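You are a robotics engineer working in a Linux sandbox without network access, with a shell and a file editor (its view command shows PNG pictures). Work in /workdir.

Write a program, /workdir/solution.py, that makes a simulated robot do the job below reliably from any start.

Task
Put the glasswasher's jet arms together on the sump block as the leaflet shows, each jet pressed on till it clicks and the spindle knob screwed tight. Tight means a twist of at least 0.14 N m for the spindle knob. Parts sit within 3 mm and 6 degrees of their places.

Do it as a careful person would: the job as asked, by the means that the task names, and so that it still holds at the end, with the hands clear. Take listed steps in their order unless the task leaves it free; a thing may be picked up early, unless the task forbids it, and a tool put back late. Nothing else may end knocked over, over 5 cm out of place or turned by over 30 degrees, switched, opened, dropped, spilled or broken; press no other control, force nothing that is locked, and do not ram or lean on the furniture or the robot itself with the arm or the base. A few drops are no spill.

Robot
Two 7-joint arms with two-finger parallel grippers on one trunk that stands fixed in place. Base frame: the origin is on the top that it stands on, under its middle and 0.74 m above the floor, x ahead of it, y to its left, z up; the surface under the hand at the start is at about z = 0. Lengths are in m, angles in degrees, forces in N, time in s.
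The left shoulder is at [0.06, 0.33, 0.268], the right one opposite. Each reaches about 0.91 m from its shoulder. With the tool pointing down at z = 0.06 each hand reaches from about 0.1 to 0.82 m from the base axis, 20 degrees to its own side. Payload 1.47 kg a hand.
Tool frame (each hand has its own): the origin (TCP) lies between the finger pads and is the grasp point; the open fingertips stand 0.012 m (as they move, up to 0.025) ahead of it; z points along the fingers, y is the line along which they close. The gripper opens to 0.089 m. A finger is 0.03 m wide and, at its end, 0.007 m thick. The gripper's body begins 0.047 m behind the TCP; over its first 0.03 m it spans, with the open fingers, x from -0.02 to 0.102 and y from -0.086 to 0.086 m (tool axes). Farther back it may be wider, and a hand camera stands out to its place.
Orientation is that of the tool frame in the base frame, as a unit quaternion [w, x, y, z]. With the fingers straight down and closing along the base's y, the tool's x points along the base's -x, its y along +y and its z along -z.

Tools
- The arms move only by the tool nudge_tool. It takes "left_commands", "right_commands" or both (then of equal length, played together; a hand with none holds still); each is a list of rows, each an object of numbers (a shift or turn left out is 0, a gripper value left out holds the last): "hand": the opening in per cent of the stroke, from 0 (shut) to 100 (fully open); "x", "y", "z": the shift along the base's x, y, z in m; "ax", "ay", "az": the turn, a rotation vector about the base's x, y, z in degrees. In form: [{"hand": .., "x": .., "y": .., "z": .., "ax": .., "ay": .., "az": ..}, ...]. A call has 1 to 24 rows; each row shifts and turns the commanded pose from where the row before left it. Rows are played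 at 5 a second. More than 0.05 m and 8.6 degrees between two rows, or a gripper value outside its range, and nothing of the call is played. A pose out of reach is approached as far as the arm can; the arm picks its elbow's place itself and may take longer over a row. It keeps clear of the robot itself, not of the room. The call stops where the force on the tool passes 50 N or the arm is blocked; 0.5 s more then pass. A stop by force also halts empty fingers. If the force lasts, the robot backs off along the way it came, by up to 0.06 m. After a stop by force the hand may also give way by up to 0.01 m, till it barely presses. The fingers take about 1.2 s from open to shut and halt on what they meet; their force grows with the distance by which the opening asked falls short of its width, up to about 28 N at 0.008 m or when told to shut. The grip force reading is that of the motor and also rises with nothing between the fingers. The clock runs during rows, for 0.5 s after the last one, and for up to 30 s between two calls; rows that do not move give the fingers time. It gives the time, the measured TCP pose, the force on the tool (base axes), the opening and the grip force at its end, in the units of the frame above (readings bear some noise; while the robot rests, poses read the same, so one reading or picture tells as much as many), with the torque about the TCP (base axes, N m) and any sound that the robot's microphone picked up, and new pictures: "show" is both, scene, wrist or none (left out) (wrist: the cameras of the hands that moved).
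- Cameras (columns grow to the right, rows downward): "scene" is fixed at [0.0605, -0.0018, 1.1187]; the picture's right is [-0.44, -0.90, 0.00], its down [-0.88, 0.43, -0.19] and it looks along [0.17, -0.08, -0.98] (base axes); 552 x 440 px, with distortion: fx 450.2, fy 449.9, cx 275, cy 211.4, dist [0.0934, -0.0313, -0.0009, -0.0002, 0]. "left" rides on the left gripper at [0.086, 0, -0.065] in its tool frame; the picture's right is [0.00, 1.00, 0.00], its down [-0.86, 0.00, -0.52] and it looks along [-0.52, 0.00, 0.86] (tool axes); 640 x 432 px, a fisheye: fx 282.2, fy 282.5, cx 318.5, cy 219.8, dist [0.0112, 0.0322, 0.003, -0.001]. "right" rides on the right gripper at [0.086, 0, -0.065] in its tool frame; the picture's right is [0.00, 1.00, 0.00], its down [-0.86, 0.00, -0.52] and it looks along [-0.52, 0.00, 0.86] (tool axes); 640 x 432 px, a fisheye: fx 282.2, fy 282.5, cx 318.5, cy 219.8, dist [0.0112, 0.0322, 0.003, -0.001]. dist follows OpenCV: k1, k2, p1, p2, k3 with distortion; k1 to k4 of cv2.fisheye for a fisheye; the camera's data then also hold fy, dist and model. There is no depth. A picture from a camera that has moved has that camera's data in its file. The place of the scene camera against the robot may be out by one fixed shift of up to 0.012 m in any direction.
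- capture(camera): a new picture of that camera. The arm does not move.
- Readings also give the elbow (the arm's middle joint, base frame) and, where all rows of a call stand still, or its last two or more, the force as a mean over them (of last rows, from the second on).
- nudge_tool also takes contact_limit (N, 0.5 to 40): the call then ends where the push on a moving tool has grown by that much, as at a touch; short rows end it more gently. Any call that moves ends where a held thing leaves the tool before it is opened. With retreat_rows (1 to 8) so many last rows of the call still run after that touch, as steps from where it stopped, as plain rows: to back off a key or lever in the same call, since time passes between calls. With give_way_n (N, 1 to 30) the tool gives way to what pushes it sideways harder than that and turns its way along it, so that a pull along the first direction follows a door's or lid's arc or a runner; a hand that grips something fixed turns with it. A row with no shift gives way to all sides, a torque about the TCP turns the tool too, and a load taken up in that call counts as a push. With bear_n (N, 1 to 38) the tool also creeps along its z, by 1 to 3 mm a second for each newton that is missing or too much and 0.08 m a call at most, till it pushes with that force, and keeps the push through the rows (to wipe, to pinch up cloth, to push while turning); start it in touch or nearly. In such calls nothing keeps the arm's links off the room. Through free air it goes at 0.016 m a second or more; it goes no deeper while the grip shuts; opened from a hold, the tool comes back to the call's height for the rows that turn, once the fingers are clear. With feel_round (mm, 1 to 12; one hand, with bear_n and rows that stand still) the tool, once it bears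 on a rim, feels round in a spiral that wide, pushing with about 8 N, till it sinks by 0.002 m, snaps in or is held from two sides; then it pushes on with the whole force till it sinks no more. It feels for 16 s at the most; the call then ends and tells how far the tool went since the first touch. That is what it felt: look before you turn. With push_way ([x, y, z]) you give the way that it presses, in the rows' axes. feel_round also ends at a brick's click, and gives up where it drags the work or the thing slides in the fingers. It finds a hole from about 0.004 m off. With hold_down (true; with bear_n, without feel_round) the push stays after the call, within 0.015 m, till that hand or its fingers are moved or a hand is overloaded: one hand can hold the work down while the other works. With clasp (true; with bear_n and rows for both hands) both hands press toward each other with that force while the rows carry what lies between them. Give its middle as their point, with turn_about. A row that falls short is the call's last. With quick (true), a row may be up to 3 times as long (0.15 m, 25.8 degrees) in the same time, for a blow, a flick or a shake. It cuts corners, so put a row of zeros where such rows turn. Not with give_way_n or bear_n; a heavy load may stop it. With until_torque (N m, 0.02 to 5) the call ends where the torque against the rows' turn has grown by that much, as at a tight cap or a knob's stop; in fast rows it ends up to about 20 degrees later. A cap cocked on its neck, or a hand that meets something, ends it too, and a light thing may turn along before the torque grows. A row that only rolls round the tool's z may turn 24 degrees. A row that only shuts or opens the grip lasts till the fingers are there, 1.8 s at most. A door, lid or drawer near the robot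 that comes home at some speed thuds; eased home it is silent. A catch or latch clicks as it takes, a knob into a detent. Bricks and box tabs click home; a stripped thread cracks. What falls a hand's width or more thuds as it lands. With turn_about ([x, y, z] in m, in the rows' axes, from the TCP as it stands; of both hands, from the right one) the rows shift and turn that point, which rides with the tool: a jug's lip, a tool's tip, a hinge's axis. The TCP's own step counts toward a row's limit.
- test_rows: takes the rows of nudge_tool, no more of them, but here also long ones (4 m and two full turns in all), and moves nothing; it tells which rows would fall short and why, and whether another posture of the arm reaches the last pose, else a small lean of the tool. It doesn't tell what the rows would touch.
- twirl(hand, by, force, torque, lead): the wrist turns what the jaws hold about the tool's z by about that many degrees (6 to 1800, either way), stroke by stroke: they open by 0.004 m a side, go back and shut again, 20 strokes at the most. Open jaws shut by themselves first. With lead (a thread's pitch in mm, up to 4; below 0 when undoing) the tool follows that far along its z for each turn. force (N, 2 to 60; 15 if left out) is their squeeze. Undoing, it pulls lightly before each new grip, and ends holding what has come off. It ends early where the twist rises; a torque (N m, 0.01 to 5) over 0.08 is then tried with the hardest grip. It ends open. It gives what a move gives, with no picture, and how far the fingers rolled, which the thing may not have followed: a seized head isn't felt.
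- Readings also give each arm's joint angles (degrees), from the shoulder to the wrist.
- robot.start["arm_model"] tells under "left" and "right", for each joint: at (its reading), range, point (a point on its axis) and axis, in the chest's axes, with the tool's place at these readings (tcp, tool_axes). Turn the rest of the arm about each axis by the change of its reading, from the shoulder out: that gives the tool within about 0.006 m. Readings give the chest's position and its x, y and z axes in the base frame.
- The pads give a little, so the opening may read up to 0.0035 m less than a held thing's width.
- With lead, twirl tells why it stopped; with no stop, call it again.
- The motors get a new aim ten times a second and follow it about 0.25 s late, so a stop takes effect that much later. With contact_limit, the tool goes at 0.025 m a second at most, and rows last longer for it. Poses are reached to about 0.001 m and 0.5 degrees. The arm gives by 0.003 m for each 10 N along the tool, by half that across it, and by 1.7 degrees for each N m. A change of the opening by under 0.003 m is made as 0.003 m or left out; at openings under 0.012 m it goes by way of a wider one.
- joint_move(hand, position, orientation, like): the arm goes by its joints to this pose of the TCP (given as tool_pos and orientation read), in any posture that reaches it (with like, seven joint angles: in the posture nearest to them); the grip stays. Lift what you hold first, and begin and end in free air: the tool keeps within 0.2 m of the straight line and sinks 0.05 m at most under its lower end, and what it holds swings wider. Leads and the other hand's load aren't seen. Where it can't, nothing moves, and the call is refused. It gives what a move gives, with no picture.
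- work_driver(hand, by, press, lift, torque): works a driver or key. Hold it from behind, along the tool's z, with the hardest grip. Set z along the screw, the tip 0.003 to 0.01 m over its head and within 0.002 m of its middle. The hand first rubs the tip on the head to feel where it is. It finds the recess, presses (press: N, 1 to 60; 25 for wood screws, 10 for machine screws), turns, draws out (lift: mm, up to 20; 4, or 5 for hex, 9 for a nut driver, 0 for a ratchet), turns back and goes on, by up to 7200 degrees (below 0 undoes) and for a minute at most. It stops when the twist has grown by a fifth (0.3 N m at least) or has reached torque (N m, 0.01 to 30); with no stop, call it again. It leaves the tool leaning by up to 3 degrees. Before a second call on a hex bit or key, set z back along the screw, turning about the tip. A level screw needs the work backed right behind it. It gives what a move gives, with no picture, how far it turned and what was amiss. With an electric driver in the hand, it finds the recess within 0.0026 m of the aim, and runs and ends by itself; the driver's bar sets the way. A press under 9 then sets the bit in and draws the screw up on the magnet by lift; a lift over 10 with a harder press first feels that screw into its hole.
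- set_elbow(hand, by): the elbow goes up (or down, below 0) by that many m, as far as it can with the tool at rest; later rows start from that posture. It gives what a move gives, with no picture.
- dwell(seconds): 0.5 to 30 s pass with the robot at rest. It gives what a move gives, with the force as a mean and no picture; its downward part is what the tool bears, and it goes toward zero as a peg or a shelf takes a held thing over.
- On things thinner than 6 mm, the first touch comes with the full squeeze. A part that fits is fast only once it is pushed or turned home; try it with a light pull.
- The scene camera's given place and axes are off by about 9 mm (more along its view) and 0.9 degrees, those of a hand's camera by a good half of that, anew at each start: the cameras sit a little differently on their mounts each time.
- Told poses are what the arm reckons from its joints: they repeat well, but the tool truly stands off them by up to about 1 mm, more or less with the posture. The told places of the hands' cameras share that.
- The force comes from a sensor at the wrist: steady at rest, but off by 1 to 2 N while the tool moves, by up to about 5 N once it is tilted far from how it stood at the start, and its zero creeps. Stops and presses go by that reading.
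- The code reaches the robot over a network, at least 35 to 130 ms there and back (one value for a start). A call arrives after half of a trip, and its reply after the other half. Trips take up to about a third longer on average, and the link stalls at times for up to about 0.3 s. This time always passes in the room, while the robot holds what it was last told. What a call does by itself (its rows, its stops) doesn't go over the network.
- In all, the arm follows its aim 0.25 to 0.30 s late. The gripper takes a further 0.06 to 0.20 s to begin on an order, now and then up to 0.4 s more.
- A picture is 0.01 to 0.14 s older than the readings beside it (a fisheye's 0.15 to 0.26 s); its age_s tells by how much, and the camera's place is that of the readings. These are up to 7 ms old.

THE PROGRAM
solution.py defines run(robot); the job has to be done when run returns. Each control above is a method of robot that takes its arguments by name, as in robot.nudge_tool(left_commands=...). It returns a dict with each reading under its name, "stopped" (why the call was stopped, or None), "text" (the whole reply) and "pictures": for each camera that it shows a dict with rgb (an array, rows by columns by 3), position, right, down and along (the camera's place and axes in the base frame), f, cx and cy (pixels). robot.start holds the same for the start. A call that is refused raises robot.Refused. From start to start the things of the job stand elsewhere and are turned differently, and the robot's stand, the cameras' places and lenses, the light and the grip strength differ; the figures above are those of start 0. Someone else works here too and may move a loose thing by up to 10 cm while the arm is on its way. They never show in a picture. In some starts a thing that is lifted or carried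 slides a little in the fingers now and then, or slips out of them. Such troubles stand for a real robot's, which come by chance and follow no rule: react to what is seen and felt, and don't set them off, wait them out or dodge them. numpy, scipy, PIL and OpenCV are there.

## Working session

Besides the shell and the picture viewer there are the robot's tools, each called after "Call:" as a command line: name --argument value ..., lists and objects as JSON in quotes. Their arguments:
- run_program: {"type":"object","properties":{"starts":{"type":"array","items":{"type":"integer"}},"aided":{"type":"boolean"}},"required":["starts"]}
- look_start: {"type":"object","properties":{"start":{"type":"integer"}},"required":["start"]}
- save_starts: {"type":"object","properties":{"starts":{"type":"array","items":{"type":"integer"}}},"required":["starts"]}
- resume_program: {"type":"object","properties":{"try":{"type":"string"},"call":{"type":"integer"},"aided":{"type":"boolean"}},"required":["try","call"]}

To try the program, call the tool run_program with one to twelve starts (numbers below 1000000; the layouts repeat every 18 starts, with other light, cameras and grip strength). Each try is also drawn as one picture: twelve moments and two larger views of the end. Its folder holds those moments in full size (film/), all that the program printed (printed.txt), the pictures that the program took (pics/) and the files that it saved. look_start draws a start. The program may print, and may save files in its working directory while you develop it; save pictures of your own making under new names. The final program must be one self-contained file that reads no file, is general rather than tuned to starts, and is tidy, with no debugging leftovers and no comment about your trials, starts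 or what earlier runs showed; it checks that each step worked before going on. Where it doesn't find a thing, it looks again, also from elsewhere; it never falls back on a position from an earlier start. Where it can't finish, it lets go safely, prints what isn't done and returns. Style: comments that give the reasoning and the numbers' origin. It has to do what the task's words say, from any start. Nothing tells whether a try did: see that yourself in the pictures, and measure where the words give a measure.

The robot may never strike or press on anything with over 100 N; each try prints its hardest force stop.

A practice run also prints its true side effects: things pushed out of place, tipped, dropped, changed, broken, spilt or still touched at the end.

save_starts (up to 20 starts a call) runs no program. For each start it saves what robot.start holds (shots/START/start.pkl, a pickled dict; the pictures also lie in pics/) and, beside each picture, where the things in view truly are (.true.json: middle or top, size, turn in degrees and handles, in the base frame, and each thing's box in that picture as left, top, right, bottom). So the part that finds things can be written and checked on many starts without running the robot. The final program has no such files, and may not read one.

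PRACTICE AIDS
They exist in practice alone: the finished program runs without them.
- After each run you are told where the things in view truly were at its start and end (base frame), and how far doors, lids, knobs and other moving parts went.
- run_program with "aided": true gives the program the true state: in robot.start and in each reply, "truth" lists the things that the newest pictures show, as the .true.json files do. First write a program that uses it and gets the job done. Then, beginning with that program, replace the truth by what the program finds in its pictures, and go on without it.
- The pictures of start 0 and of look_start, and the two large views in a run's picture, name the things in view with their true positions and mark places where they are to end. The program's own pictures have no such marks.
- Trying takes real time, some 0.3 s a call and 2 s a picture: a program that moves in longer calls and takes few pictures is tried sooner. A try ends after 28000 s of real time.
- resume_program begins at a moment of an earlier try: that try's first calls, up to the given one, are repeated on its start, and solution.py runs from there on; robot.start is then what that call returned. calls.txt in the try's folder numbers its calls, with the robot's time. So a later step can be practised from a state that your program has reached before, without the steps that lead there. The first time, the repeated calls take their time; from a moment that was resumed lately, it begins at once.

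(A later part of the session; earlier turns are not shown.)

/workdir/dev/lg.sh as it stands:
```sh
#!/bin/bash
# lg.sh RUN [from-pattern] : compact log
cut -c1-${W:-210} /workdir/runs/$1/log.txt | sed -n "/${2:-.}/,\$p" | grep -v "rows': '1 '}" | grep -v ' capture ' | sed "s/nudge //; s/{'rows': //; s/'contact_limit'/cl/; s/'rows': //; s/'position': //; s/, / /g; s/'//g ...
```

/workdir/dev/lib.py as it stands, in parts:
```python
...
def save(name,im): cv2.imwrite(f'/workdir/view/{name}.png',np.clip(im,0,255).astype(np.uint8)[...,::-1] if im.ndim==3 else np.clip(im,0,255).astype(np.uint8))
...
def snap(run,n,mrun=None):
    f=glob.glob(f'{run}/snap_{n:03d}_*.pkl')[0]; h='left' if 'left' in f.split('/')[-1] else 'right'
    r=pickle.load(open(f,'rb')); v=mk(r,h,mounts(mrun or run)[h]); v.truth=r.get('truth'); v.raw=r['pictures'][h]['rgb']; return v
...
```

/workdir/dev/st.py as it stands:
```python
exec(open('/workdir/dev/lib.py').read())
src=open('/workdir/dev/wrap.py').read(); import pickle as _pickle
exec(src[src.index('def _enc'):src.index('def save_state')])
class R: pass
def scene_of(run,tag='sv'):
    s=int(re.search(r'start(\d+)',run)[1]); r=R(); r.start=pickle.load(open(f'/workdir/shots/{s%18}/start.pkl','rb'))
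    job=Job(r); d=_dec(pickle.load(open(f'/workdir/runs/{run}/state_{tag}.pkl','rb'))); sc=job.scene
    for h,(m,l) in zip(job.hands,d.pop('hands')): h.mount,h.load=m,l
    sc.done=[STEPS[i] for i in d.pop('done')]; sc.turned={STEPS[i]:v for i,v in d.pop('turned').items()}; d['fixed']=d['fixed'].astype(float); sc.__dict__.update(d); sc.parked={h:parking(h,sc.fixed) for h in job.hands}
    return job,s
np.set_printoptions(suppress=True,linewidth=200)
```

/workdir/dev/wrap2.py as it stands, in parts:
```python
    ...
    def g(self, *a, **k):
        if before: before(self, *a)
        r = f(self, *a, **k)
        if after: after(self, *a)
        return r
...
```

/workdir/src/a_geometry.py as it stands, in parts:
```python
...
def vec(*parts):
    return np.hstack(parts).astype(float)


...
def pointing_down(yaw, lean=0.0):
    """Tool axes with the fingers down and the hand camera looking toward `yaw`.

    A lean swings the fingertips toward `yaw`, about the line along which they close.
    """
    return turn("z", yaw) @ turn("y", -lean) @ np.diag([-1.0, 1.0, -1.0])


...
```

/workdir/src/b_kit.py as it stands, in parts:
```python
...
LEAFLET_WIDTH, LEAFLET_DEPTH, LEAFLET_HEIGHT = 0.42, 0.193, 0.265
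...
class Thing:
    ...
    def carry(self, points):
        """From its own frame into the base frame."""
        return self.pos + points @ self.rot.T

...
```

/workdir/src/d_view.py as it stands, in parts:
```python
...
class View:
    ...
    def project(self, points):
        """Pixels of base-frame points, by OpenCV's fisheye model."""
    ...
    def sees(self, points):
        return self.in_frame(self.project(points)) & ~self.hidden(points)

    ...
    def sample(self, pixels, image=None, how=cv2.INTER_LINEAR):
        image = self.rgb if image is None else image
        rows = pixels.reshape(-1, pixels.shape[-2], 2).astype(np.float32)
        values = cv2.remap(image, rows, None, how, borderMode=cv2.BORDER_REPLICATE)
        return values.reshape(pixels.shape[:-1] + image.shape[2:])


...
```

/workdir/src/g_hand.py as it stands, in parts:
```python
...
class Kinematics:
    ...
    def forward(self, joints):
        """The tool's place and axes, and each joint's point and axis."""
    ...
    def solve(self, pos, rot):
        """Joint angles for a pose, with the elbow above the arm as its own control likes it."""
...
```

```bash
cd /workdir && W=190 dev/lg.sh 016_start36 'STEP 4' | head -60
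```

```text
STEP 4 blue jet 0.048
  #29 joint l {[0.465 0.232 0.347] -> [464.8 231.3 347.4] F[0.3 0.1 0.1] T[-0.03 0.06 0.0] w54.5 g0 t195  
  #30 joint l {[0.281 0.485 0.33] -> [281.6 485.3 330.0] F[0.3 0.1 0.0] T[-0.03 0.06 0.0] w54.5 g0 t198  
  #31 joint r {[0.431 -0.384 0.329] -> [431.5 -383.2 329.2] F[-0.1 0.0 0.0] T[0.02 -0.03 0.01] w44.9 g0 t199  
  #32 joint r {[0.38 0.032 0.29] -> [380.3 31.5 289.3] F[-0.2 0.1 0.0] T[-0.01 -0.02 0.01] w44.9 g0 t202  
  #34 r 1  hand=33 -> [379.3 32.8 290.5] F[-0.2 0.1 -0.2] T[-0.01 -0.03 0.02] w29.7 g0 t204  
  #35 r 5 z-194.7 -> [380.4 32.5 96.2] F[0.2 0.0 0.1] T[0.01 0.01 0.0] w29.7 g0 t206  
FIT pick blue jet d[-0.2  0.9  0. ] r[0. 0. 0.] at [379.4  33.3   0. ] yaw 0.0 worth 0.84 
  #38 r 2 x-0.2 y+0.9 z-47.9 -> [379.1 33.1 47.8] F[0.1 0.1 0.1] T[-0.01 0.01 0.01] w29.7 g0 t207  
  #39 r {cl: 5 1 z-20.1 -> [379.2 32.9 27.4] F[0.0 0.2 0.0] T[-0.02 -0.01 0.01] w29.7 g0 t209  
  #40 r 1  hand=0 -> [379.1 32.9 27.0] F[0.0 0.3 0.2] T[-0.02 0.0 0.01] w17.5 g27 t210  
  #41 r 2 z+50 -> [379.3 32.3 77.1] F[-0.2 0.0 -0.1] T[0.0 -0.04 0.0] w17.5 g28 t211  
FIT check_load blue jet d[1.5 0.  0. ] r[ 0.  -1.4  0. ] at [378.9  31.9  50.2] yaw -130.0 worth 0.73 free [-1.2  0.  27.2] tilt -1.2 w0.74
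  #44 r 6 z+212.7 -> [379.2 32.8 290.2] F[0.1 0.1 0.0] T[-0.01 0.01 0.01] w17.5 g28 t214  
  #45 joint r {[0.325 -0.221 0.29] -> [324.7 -221.5 289.6] F[-0.1 0.1 -0.2] T[0.01 -0.02 0.0] w17.5 g28 t216  
FIT check_load blue jet d[-0.1  0.   0. ] r[-0.   0.5 -0. ] at [ 325.2 -221.2  262.8] yaw -89.7 worth 0.77 free [-1.6 -0.  27.8] tilt 1.6 w0.74
FIT measure_block block d[-0.3  2.2  0. ] r[ 0.  0. -1.] at [ 324.8 -166.4    0. ] yaw -90.8 worth 0.62 
FIT measure_arm wash arm d[-3.9 -0.4  0. ] r[0. 0. 0.] at [ 324.7 -164.8   75. ] yaw -89.7 worth 0.69 
  #49 r 4 x+0.1 y+4.6 z-146.2 ax-0.5 -> [325.0 -216.1 144.5] F[-0.1 -0.2 0.3] T[0.04 -0.03 0.01] w17.5 g28 t218  
FIT check_load blue jet d[-0. -0. -0.] r[-0. -0.  0.] at [ 324.7 -216.7  116.5] yaw -89.9 worth 0.71 free [-1.5 -0.  27.6] tilt 0.1 w0.73
FIT measure_arm wash arm d[-2.3  0.2  0. ] r[ 0.   0.  -0.3] at [ 325.2 -166.4   75. ] yaw -90.0 worth 0.64 
FIT press_on wash arm d[0.2 0.3 0. ] r[0. 0. 0.] at [ 325.4 -166.1   75. ] yaw -90.0 worth 0.32 
Trouble: the nipple is not to be seen.
  #52 r 4 x-0.1 y-2.5 z+146.2 -> [324.9 -218.8 289.5] F[-0.1 0.0 -0.4] T[0.0 -0.02 0.02] w17.5 g28 t220  
  #53 joint r {[0.149 0.116 0.29] -> [147.8 116.4 290.1] F[0.1 0.0 0.0] T[0.01 0.01 0.0] w17.5 g28 t223  
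  #55 r 7 x+1.3 y+4.2 z-248 -> [149.6 119.9 42.2] F[-0.2 0.2 0.3] T[-0.01 -0.04 0.01] w17.5 g28 t225  
  #56 r 1 x+0.1 y+0.2 z-7 -> [150.2 120.8 35.7] F[0.0 0.0 0.1] T[0.02 0.0 0.01] w17.5 g28 t226  
  #57 r {cl: 3 6 z-10 -> [150.7 120.7 27.3] F[-0.1 0.1 0.3] T[0.0 -0.02 0.02] w17.5 g28 t228 row 6: TOUCH 
  #58 r 1  hand=32 -> [150.7 120.7 27.3] F[-0.1 -0.1 0.1] T[0.02 -0.01 0.01] w28.7 g0 t229  
  #59 r 7 x-1.4 y-5.2 z+262.7 -> [148.3 115.5 289.8] F[-0.3 0.1 -0.6] T[-0.02 -0.04 0.0] w28.7 g0 t231  
  #60 joint r {[0.397 -0.129 0.315] -> [396.3 -127.9 315.5] F[-0.1 0.2 -0.2] T[-0.02 -0.03 0.02] w28.7 g0 t233  
  #61 joint r {[0.376 -0.427 0.329] -> [375.1 -426.5 328.7] F[-0.2 -0.1 -0.3] T[0.03 -0.02 0.01] w28.7 g0 t235  
  #62 joint r {[0.174 -0.575 0.33] -> [174.6 -573.9 330.0] F[-0.2 0.1 -0.1] T[-0.01 -0.02 0.01] w28.7 g0 t238  
  #63 joint l {[0.35 0.25 0.28] -> [349.8 250.0 279.7] F[-0.2 -0.2 0.1] T[0.02 -0.01 0.0] w54.5 g0 t240  
  #64 l 1  hand=100 -> [349.8 250.1 279.7] F[-0.3 0.0 0.3] T[-0.01 -0.03 0.0] w88.4 g0 t241  
  #67 joint l {[0.45 0.1 0.28] -> [450.1 100.1 280.0] F[0.5 0.1 0.4] T[-0.04 0.07 0.0] w88.4 g0 t244  
  #68 l 1  hand=100 -> [450.1 100.4 279.8] F[0.3 0.3 0.3] T[-0.06 0.04 -0.01] w88.4 g0 t245  
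  #71 joint l {[0.42 0.22 0.28] -> [419.6 219.6 280.2] F[0.1 0.1 0.0] T[-0.03 0.02 0.0] w88.4 g0 t250  
  #72 l 1  hand=100 -> [419.7 219.6 280.1] F[-0.2 0.0 -0.1] T[-0.01 -0.02 -0.01] w88.4 g0 t251  
  #75 joint l {[0.3 0.05 0.28] -> [299.8 50.1 279.7] F[0.3 -0.2 0.4] T[0.02 0.06 0.0] w88.4 g0 t254  
  #76 l 1  hand=100 -> [299.8 50.1 279.6] F[0.2 0.0 0.3] T[-0.01 0.03 0.0] w88.4 g0 t255  
  #79 joint l {[0.33 0.05 0.28] -> [330.0 49.9 279.5] F[-0.2 -0.1 0.2] T[0.0 -0.02 0.0] w88.4 g0 t259  
  #80 l 1  hand=100 -> [330.1 50.0 279.6] F[-0.2 0.2 0.4] T[-0.03 -0.03 0.0] w88.4 g0 t260  
  #83 joint l {[0.389 0.298 0.311] -> [389.0 298.0 310.9] F[0.3 0.1 0.3] T[-0.03 0.06 0.0] w88.4 g0 t262  
  #84 joint l {[0.281 0.485 0.33] -> [281.1 485.1 329.8] F[0.3 0.2 0.2] T[-0.03 0.06 0.0] w88.4 g0 t265  
  #85 joint r {[0.33 -0.45 0.28] -> [329.5 -450.4 280.0] F[-0.1 0.1 0.0] T[0.01 -0.01 0.01] w28.7 g0 t268  
  #86 r 1  hand=100 -> [329.5 -450.4 279.9] F[-0.1 -0.1 0.0] T[0.04 -0.02 0.01] w88.8 g0 t270  
  #89 joint r {[0.33 -0.3 0.28] -> [329.6 -300.0 279.9] F[-0.1 0.0 0.0] T[0.01 -0.02 0.0] w88.8 g0 t276  
  #90 r 1  hand=100 -> [329.7 -300.2 280.1] F[-0.1 0.0 -0.1] T[0.0 -0.03 0.0] w88.8 g0 t276  
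  #93 joint r {[0.3 -0.15 0.28] -> [299.8 -149.6 279.6] F[0.0 0.1 0.3] T[-0.01 0.0 0.0] w88.8 g0 t279  
  #94 r 1  hand=100 -> [300.1 -150.0 279.7] F[0.0 0.0 0.1] T[0.0 0.01 -0.01] w88.8 g0 t280  
  #97 joint r {[0.42 -0.42 0.28] -> [420.1 -419.3 280.1] F[-0.2 0.2 0.1] T[-0.02 -0.04 0.02] w88.8 g0 t284  
  #98 r 1  hand=100 -> [420.0 -420.3 279.9] F[-0.1 0.0 0.1] T[0.0 -0.03 0.01] w88.8 g0 t285  
SURVEY block [ 328 -167] -89; leaflet [ 501 -168] -3; rinse arm [303 331] 84; slip ring [464 134]; blue jet [585 217]; spindle knob [ 160 -204]; blue jet [294 139]; blue jet [230 207]; blue 
STEP 4 blue jet 0.048
  #101 joint r {[0.446 -0.17 0.29] -> [445.9 -170.8 289.7] F[-0.1 0.2 0.0] T[-0.02 -0.02 0.01] w88.8 g0 t294  
  #103 r 1  hand=33 -> [445.1 -169.7 289.5] F[0.0 0.2 0.0] T[-0.02 -0.02 0.0] w29.7 g0 t296  
  #104 r 5 z-194.7 -> [446.0 -170.1 95.7] F[-0.1 0.1 0.2] T[-0.02 -0.01 0.0] w29.7 g0 t298  
FIT pick blue jet d[-2.9  0.8  0. ] r[0. 0. 0.] at [ 442.7 -169.3    0. ] yaw 0.0 worth 0.91 
  #107 r 2 x-2.9 y+0.8 z-47.9 -> [443.0 -169.3 47.7] F[0.0 0.0 0.2] T[0.0 -0.01 0.01] w29.7 g0 t299  
```

```bash
cd /workdir && ls runs/013_start36 | head -40; ls runs/013_start36/pics | head -30; cat > /tmp/lf.py <<'EOF'
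exec(open('/workdir/dev/st.py').read())
outs=[]
for run in ['013_start36','014_start49']:
    job,s=scene_of(run); lf=job.scene.leaflet
    best=None
    for f in sorted(glob.glob(f'/workdir/runs/{run}/snap_*.pkl')):
        n=int(f.split('snap_')[1][:3]); v=snap('/workdir/runs/'+run,n)
        u,w=np.meshgrid(np.linspace(0.21,-0.21,1000),np.linspace(1,0,760))
        P=lf.carry(np.dstack([w*LEAFLET_DEPTH,u,w*LEAFLET_HEIGHT]))
        sc=v.sees(P[::20,::20]).mean()/np.linalg.norm(v.pos-lf.pos)**.5
        if best is None or sc>best[0]: best=(sc,v,P)
    _,v,P=best; outs.append(v.sample(v.project(P),v.raw.astype(np.float32),cv2.INTER_CUBIC))
save('a',outs[0]*1.3); save('b',outs[1]*1.3)
EOF
python /tmp/lf.py
```

```text
calls.txt
film
film.png
log.txt
pics
printed.txt
snap_005_left.pkl
snap_009_left.pkl
snap_013_left.pkl
snap_017_left.pkl
snap_021_left.pkl
snap_026_right.pkl
snap_030_right.pkl
snap_034_right.pkl
snap_038_right.pkl
solution.py
state_sv.pkl
000_left.json
000_left.png
000_right.json
000_right.png
000_scene.json
000_scene.png
006_left.json
006_left.png
011_left.json
011_left.png
016_left.json
016_left.png
021_left.json
021_left.png
025_left.json
025_left.png
031_right.json
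031_right.png
036_right.json
036_right.png
041_right.json
041_right.png
045_right.json
045_right.png
```

View /workdir/view/a.png

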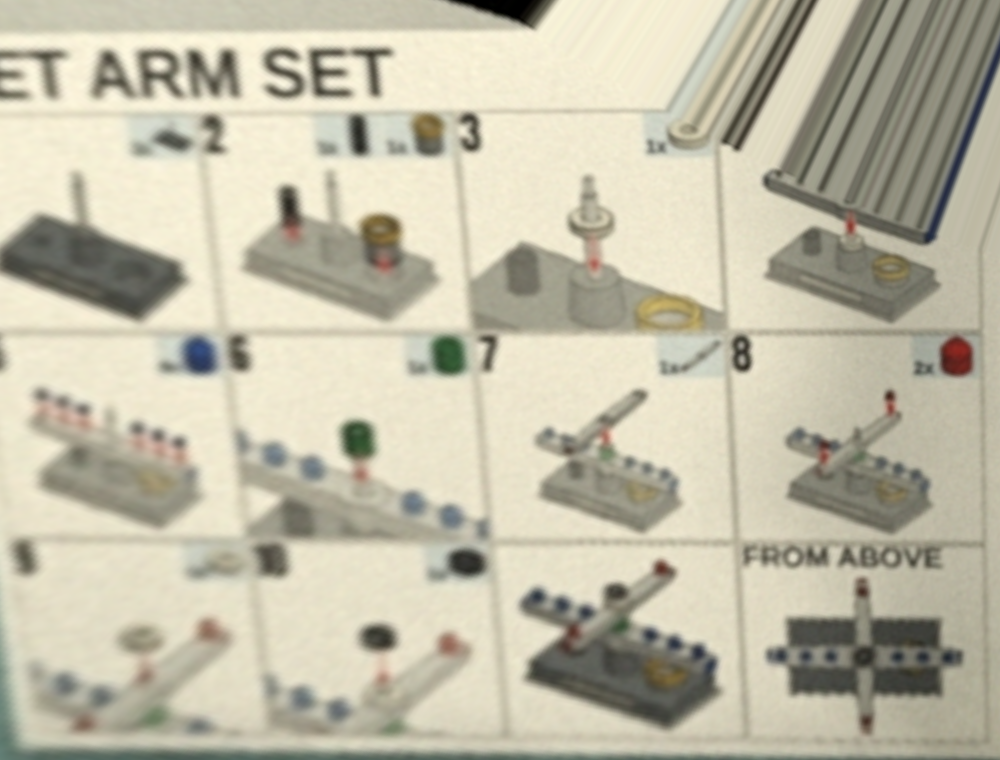

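```bash
cd /workdir && W=190 dev/lg.sh 016_start36 'STEP 12' | grep -A14 'FIT press_on' | head -40; W=420 dev/lg.sh 016_start36 'STEP 15' | tail -22; grep 'FIT press_on' runs/016_start36/log.txt
cat > /tmp/g.py <<'EOF'
exec(open('/workdir/dev/st.py').read())
job,s=scene_of('013_start36'); h=job.hands[1]
for r in (0.2,0.25,0.3,0.4,0.5,0.6,0.7):
  for lean in (0,15,-15):
    pos=vec(h.arm.shoulder[:2]+(r,0),0.13); j=h.arm.solve(pos,pointing_down(180,lean))
    if j is None: continue
    tcp,_,P,A=h.arm.forward(j); S=np.cross(A,tcp-P); g=S.T@S[:,2]; print(r,lean,(g/g[2]).round(2),g[2].round(3),(S[:,0]@S[:,0]).round(3),(S[:,1]@S[:,1]).round(3))
EOF
python /tmp/g.py
```

```text
FIT press_on rinse arm d[-0.1  0.5  0. ] r[0. 0. 0.] at [ 326.5 -167.5  117. ] yaw 0.8 worth 0.79 
  #416 r 1 x+0.9 y+0.4 z-12 ay-0.9 -> [426.4 -166.0 168.6] F[-0.5 -0.1 0.2] T[0.04 -0.09 0.01] w15.8 g27 t623  
  #417 r {cl: 3 1 z-18 -> [426.1 -165.8 152.6] F[-1.0 -0.2 1.7] T[0.05 -0.03 0.01] w15.8 g28 t624 row 1: TOUCH 
  #418 r {cl: 30 1 z-25 -> [432.4 -163.5 142.7] F[-2.1 -1.5 25.4] T[-0.09 0.19 0.14] w15.5 g27 t626  {heard: snap
  #419 r 1  hand=30 -> [430.2 -163.0 145.7] F[-0.5 -0.2 0.3] T[0.04 -0.07 0.01] w26.4 g0 t628  
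  #420 r 2 x-1.8 y-0.1 z+60 -> [424.4 -166.3 187.8] F[-0.7 -0.3 0.5] T[0.06 -0.1 0.0] w26.4 g0 t629  
FIT check_seated red jet d[-0.   0.6 -0.5] r[0. 0. 0.] at [ 425.4 -165.6  130.3] yaw 0.8 worth 0.37 
  #423 r 3 x-2.5 z+102.4 -> [422.6 -166.2 290.3] F[-0.5 0.0 -0.2] T[0.02 -0.07 0.01] w26.4 g0 t631  
STATE 12 after call 423
STEP 13 red jet -0.1
  #424 joint r {[0.373 -0.446 0.317] -> [373.3 -446.7 316.4] F[-0.7 0.1 0.0] T[0.0 -0.1 0.01] w26.4 g0 t634  
  #425 joint r {[0.174 -0.575 0.33] -> [173.7 -574.8 330.0] F[-0.5 -0.2 0.2] T[0.06 -0.07 0.01] w26.4 g0 t636  
  #426 joint l {[0.558 0.143 0.376] -> [558.5 142.1 376.4] F[-0.2 0.3 0.3] T[-0.06 -0.01 0.0] w42.2 g0 t638  
  #427 joint_move left {[0.238 -0.368 0.22] REFUSED it found no way there; nothing moved
  #428 joint l {[0.235 -0.362 0.25] -> [234.8 -361.6 250.0] F[0.5 0.1 0.6] T[-0.03 0.06 -0.01] w42.2 g0 t640  
--
FIT press_on rinse arm d[ 0.4 -0.9  0. ] r[0. 0. 0.] at [ 325.7 -168.   117. ] yaw 1.8 worth 0.73 
  #462 r 1 x+0.3 y-0.3 z-12 ay-0.3 -> [226.8 -171.5 171.6] F[-0.6 -0.3 0.1] T[0.07 -0.1 0.01] w15.8 g28 t673  
  #463 r {cl: 3 1 z-18 -> [226.9 -171.1 159.7] F[-0.5 -0.1 0.2] T[0.04 -0.09 0.02] w15.8 g28 t674 row 1: TOUCH 
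  #464 r {cl: 30 1 z-25 -> [226.6 -169.7 149.6] F[-4.5 -0.2 8.1] T[0.1 -0.04 0.02] w15.8 g28 t676 row 1: TOUCH {heard: snap
  #465 r 1  hand=30 -> [226.7 -169.7 151.4] F[-0.4 -0.1 0.4] T[0.04 -0.07 0.01] w26.7 g0 t679  
  #466 r 2 x+13.5 z+58.5 -> [240.1 -171.3 205.8] F[-0.9 -0.1 0.0] T[0.04 -0.13 0.02] w26.7 g0 t680  
FIT check_seated red jet d[1.9 0.7 0.9] r[0. 0. 0.] at [ 227.4 -170.1  131.7] yaw 1.8 worth 0.82 
  #469 r 3 x+18.7 z+81.9 -> [259.4 -170.9 287.0] F[-0.5 -0.4 0.2] T[0.09 -0.1 0.0] w26.7 g0 t682  
STATE 13 after call 469
STEP 14 slip ring 0
  #470 joint r {[0.316 -0.391 0.307] -> [316.3 -390.5 307.1] F[-0.4 -0.1 0.3] T[0.05 -0.06 0.01] w26.7 g0 t684  
  #471 joint r {[0.174 -0.575 0.33] -> [173.9 -574.7 330.4] F[-0.4 0.0 0.4] T[0.03 -0.05 0.02] w26.7 g0 t686  
  #472 joint l {[0.464 0.134 0.29] -> [463.4 132.6 289.3] F[-0.1 0.2 0.8] T[-0.04 0.0 -0.01] w42.2 g0 t688  
  #474 l 1  hand=52 -> [463.8 134.1 289.7] F[0.2 0.4 0.5] T[-0.08 0.04 0.0] w46.5 g0 t689  
  #475 l 5 x+0.1 z-195.3 -> [463.5 134.6 95.2] F[0.0 0.2 0.7] T[-0.06 0.02 -0.01] w46.5 g0 t692  
  #506 r 2 x+0.2 y+0.4 z-50 -> [420.4 -480.1 45.2] F[-0.1 -0.1 0.8] T[0.04 -0.02 0.02] w40.9 g0 t724  
  #507 r {cl: 5 1 z-18 -> [420.5 -479.8 26.8] F[-0.5 -0.2 0.5] T[0.06 -0.08 0.02] w40.9 g0 t726  
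  #508 r 1  hand=0 -> [420.4 -479.8 26.7] F[-0.5 -0.2 0.5] T[0.07 -0.06 0.02] w28.7 g27 t727  
  #509 r 2 z+50 -> [420.2 -479.5 77.6] F[-0.3 -0.2 0.2] T[0.06 -0.06 0.01] w28.7 g28 t728  
FIT check_load spindle knob d[ 0.3  0.3 -0. ] r[ 0.   2.7 -0. ] at [ 420.3 -479.7   50.7] yaw 160.0 worth 0.47 free [-2.5 -0.1 28.7] tilt 1.2 w0.45
  #512 r 6 z+213 -> [419.9 -479.7 290.3] F[-0.2 -0.1 0.0] T[0.04 -0.04 0.02] w28.7 g28 t730  
  #513 joint r {[0.332 -0.164 0.29] -> [331.7 -163.8 290.1] F[-0.1 -0.4 0.1] T[0.09 -0.05 0.02] w28.7 g28 t732  
  #516 r 3 x-22.7 y-12.8 z-87.3 az-0.2 -> [308.8 -177.0 203.0] F[-0.7 -0.4 0.3] T[0.09 -0.09 0.03] w28.7 g28 t734  
FIT check_load spindle knob d[-0.3 -0.1  0. ] r[-0.   0.3 -0. ] at [ 308.3 -177.6  176.3] yaw -149.4 worth 0.52 free [-1.8 -0.5 28.3] tilt -2.2 w0.50
FIT measure_block block d[0.7 1.3 0. ] r[0. 0. 0.] at [ 326.3 -166.6    0. ] yaw -89.4 worth 0.50 
  #519 r 1 x+17.8 y+11.2 z-15 ax-0.1 ay+0.2 -> [327.8 -165.3 187.9] F[-0.6 -0.4 0.2] T[0.1 -0.12 0.02] w28.7 g28 t735  
  #520 r {cl: 4 1 z-12 -> [326.6 -166.9 175.1] F[-0.6 -0.9 0.5] T[0.04 -0.05 0.01] w28.7 g27 t737 row 1: TOUCH 
  #521 twirl r {by: 1800 force: 20 torque: 0.25 lead: 1.25 -> [326.1 -167.5 170.3] F[-0.3 -0.2 0.3] T[0.06 -0.06 0.01] w42.9 g0 t803  {fingers rolled: 1100.0 strokes: 7
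     TEXT [fingers rolled: 1100.0 strokes: 7]
  #524 twirl r {by: 1800 force: 20 torque: 0.25 lead: 1.25 -> [325.2 -167.2 167.1] F[-0.5 -0.1 0.6] T[0.03 -0.08 0.01] w41.9 g0 t868  {fingers rolled: 900.0 strokes: 6
     TEXT [fingers rolled: 900.0 strokes: 6]
  #527 twirl r {by: 1800 force: 20 torque: 0.25 lead: 1.25 -> [325.9 -167.7 166.5] F[-0.4 -0.2 0.5] T[0.04 -0.06 0.01] w41.6 g0 t894 the twist at the wrist rose to the torque asked for {fingers rolled: 133.0 strokes: 3
     TEXT [fingers rolled: 133.0 strokes: 3 stopped: the twist at the wrist rose to the torque asked for]
  #530 r 2 x+2.7 y+0.8 z+59.9 -> [328.2 -167.7 227.1] F[-0.5 -0.4 0.4] T[0.07 -0.07 0.03] w41.6 g0 t896  
FIT check_seated spindle knob d[-0.8 -2.   2.6] r[0. 0. 0.] at [ 325.5 -168.6  142.6] yaw -89.4 worth 0.45 
STATE 15 after call 532
cpu 24
FIT press_on wash arm d[0.2 0.3 0. ] r[0. 0. 0.] at [ 325.4 -166.1   75. ] yaw -90.0 worth 0.32 
FIT press_on wash arm d[-0.1 -0.4  0. ] r[0. 0. 0.] at [ 325.1 -167.2   75. ] yaw -90.0 worth 0.50 
FIT press_on wash arm d[-0.1  0.1  0. ] r[0. 0. 0.] at [ 324.7 -166.8   75. ] yaw -89.3 worth 0.77 
FIT press_on wash arm d[-0.6 -0.6  0. ] r[0. 0. 0.] at [ 325.1 -167.2   75. ] yaw -89.7 worth 0.71 
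FIT press_on wash arm d[-0.5  0.   0. ] r[0. 0. 0.] at [ 325.  -167.6   75. ] yaw -89.7 worth 0.72 
FIT press_on wash arm d[-0.5  0.1  0. ] r[0. 0. 0.] at [ 325.3 -167.3   75. ] yaw -88.8 worth 0.76 
FIT press_on wash arm d[-0.  -1.3  0. ] r[0. 0. 0.] at [ 325.7 -166.1   75. ] yaw -88.1 worth 0.78 
FIT press_on rinse arm d[-0.1  0.5  0. ] r[0. 0. 0.] at [ 326.5 -167.5  117. ] yaw 0.8 worth 0.79 
FIT press_on rinse arm d[ 0.4 -0.9  0. ] r[0. 0. 0.] at [ 325.7 -168.   117. ] yaw 1.8 worth 0.73 
0.2 0 [ 0.88 -0.    1.  ] 0.216 0.2 0.072
0.2 15 [ 1.11 -0.    1.  ] 0.147 0.251 0.086
0.25 0 [ 0.95 -0.    1.  ] 0.222 0.24 0.096
0.25 15 [ 1.06 -0.    1.  ] 0.163 0.269 0.128
0.3 0 [ 0.93 -0.    1.  ] 0.239 0.261 0.151
0.3 15 [ 0.96 -0.    1.  ] 0.188 0.275 0.192
0.3 -15 [ 0.83 -0.    1.  ] 0.299 0.229 0.117
0.4 0 [0.77 0.   1.  ] 0.305 0.269 0.324
0.4 15 [0.74 0.   1.  ] 0.262 0.266 0.365
0.4 -15 [0.76 0.   1.  ] 0.35 0.257 0.29
0.5 0 [0.61 0.   1.  ] 0.404 0.25 0.537
0.5 15 [0.55 0.   1.  ] 0.363 0.235 0.557
0.5 -15 [0.62 0.   1.  ] 0.446 0.248 0.512
0.6 0 [0.47 0.   1.  ] 0.531 0.213 0.734
0.6 15 [0.4 0.  1. ] 0.487 0.182 0.691
0.6 -15 [0.5 0.  1. ] 0.575 0.22 0.735
0.7 0 [0.33 0.   1.  ] 0.678 0.146 0.792
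0.7 -15 [0.39 0.   1.  ] 0.73 0.175 0.893
```

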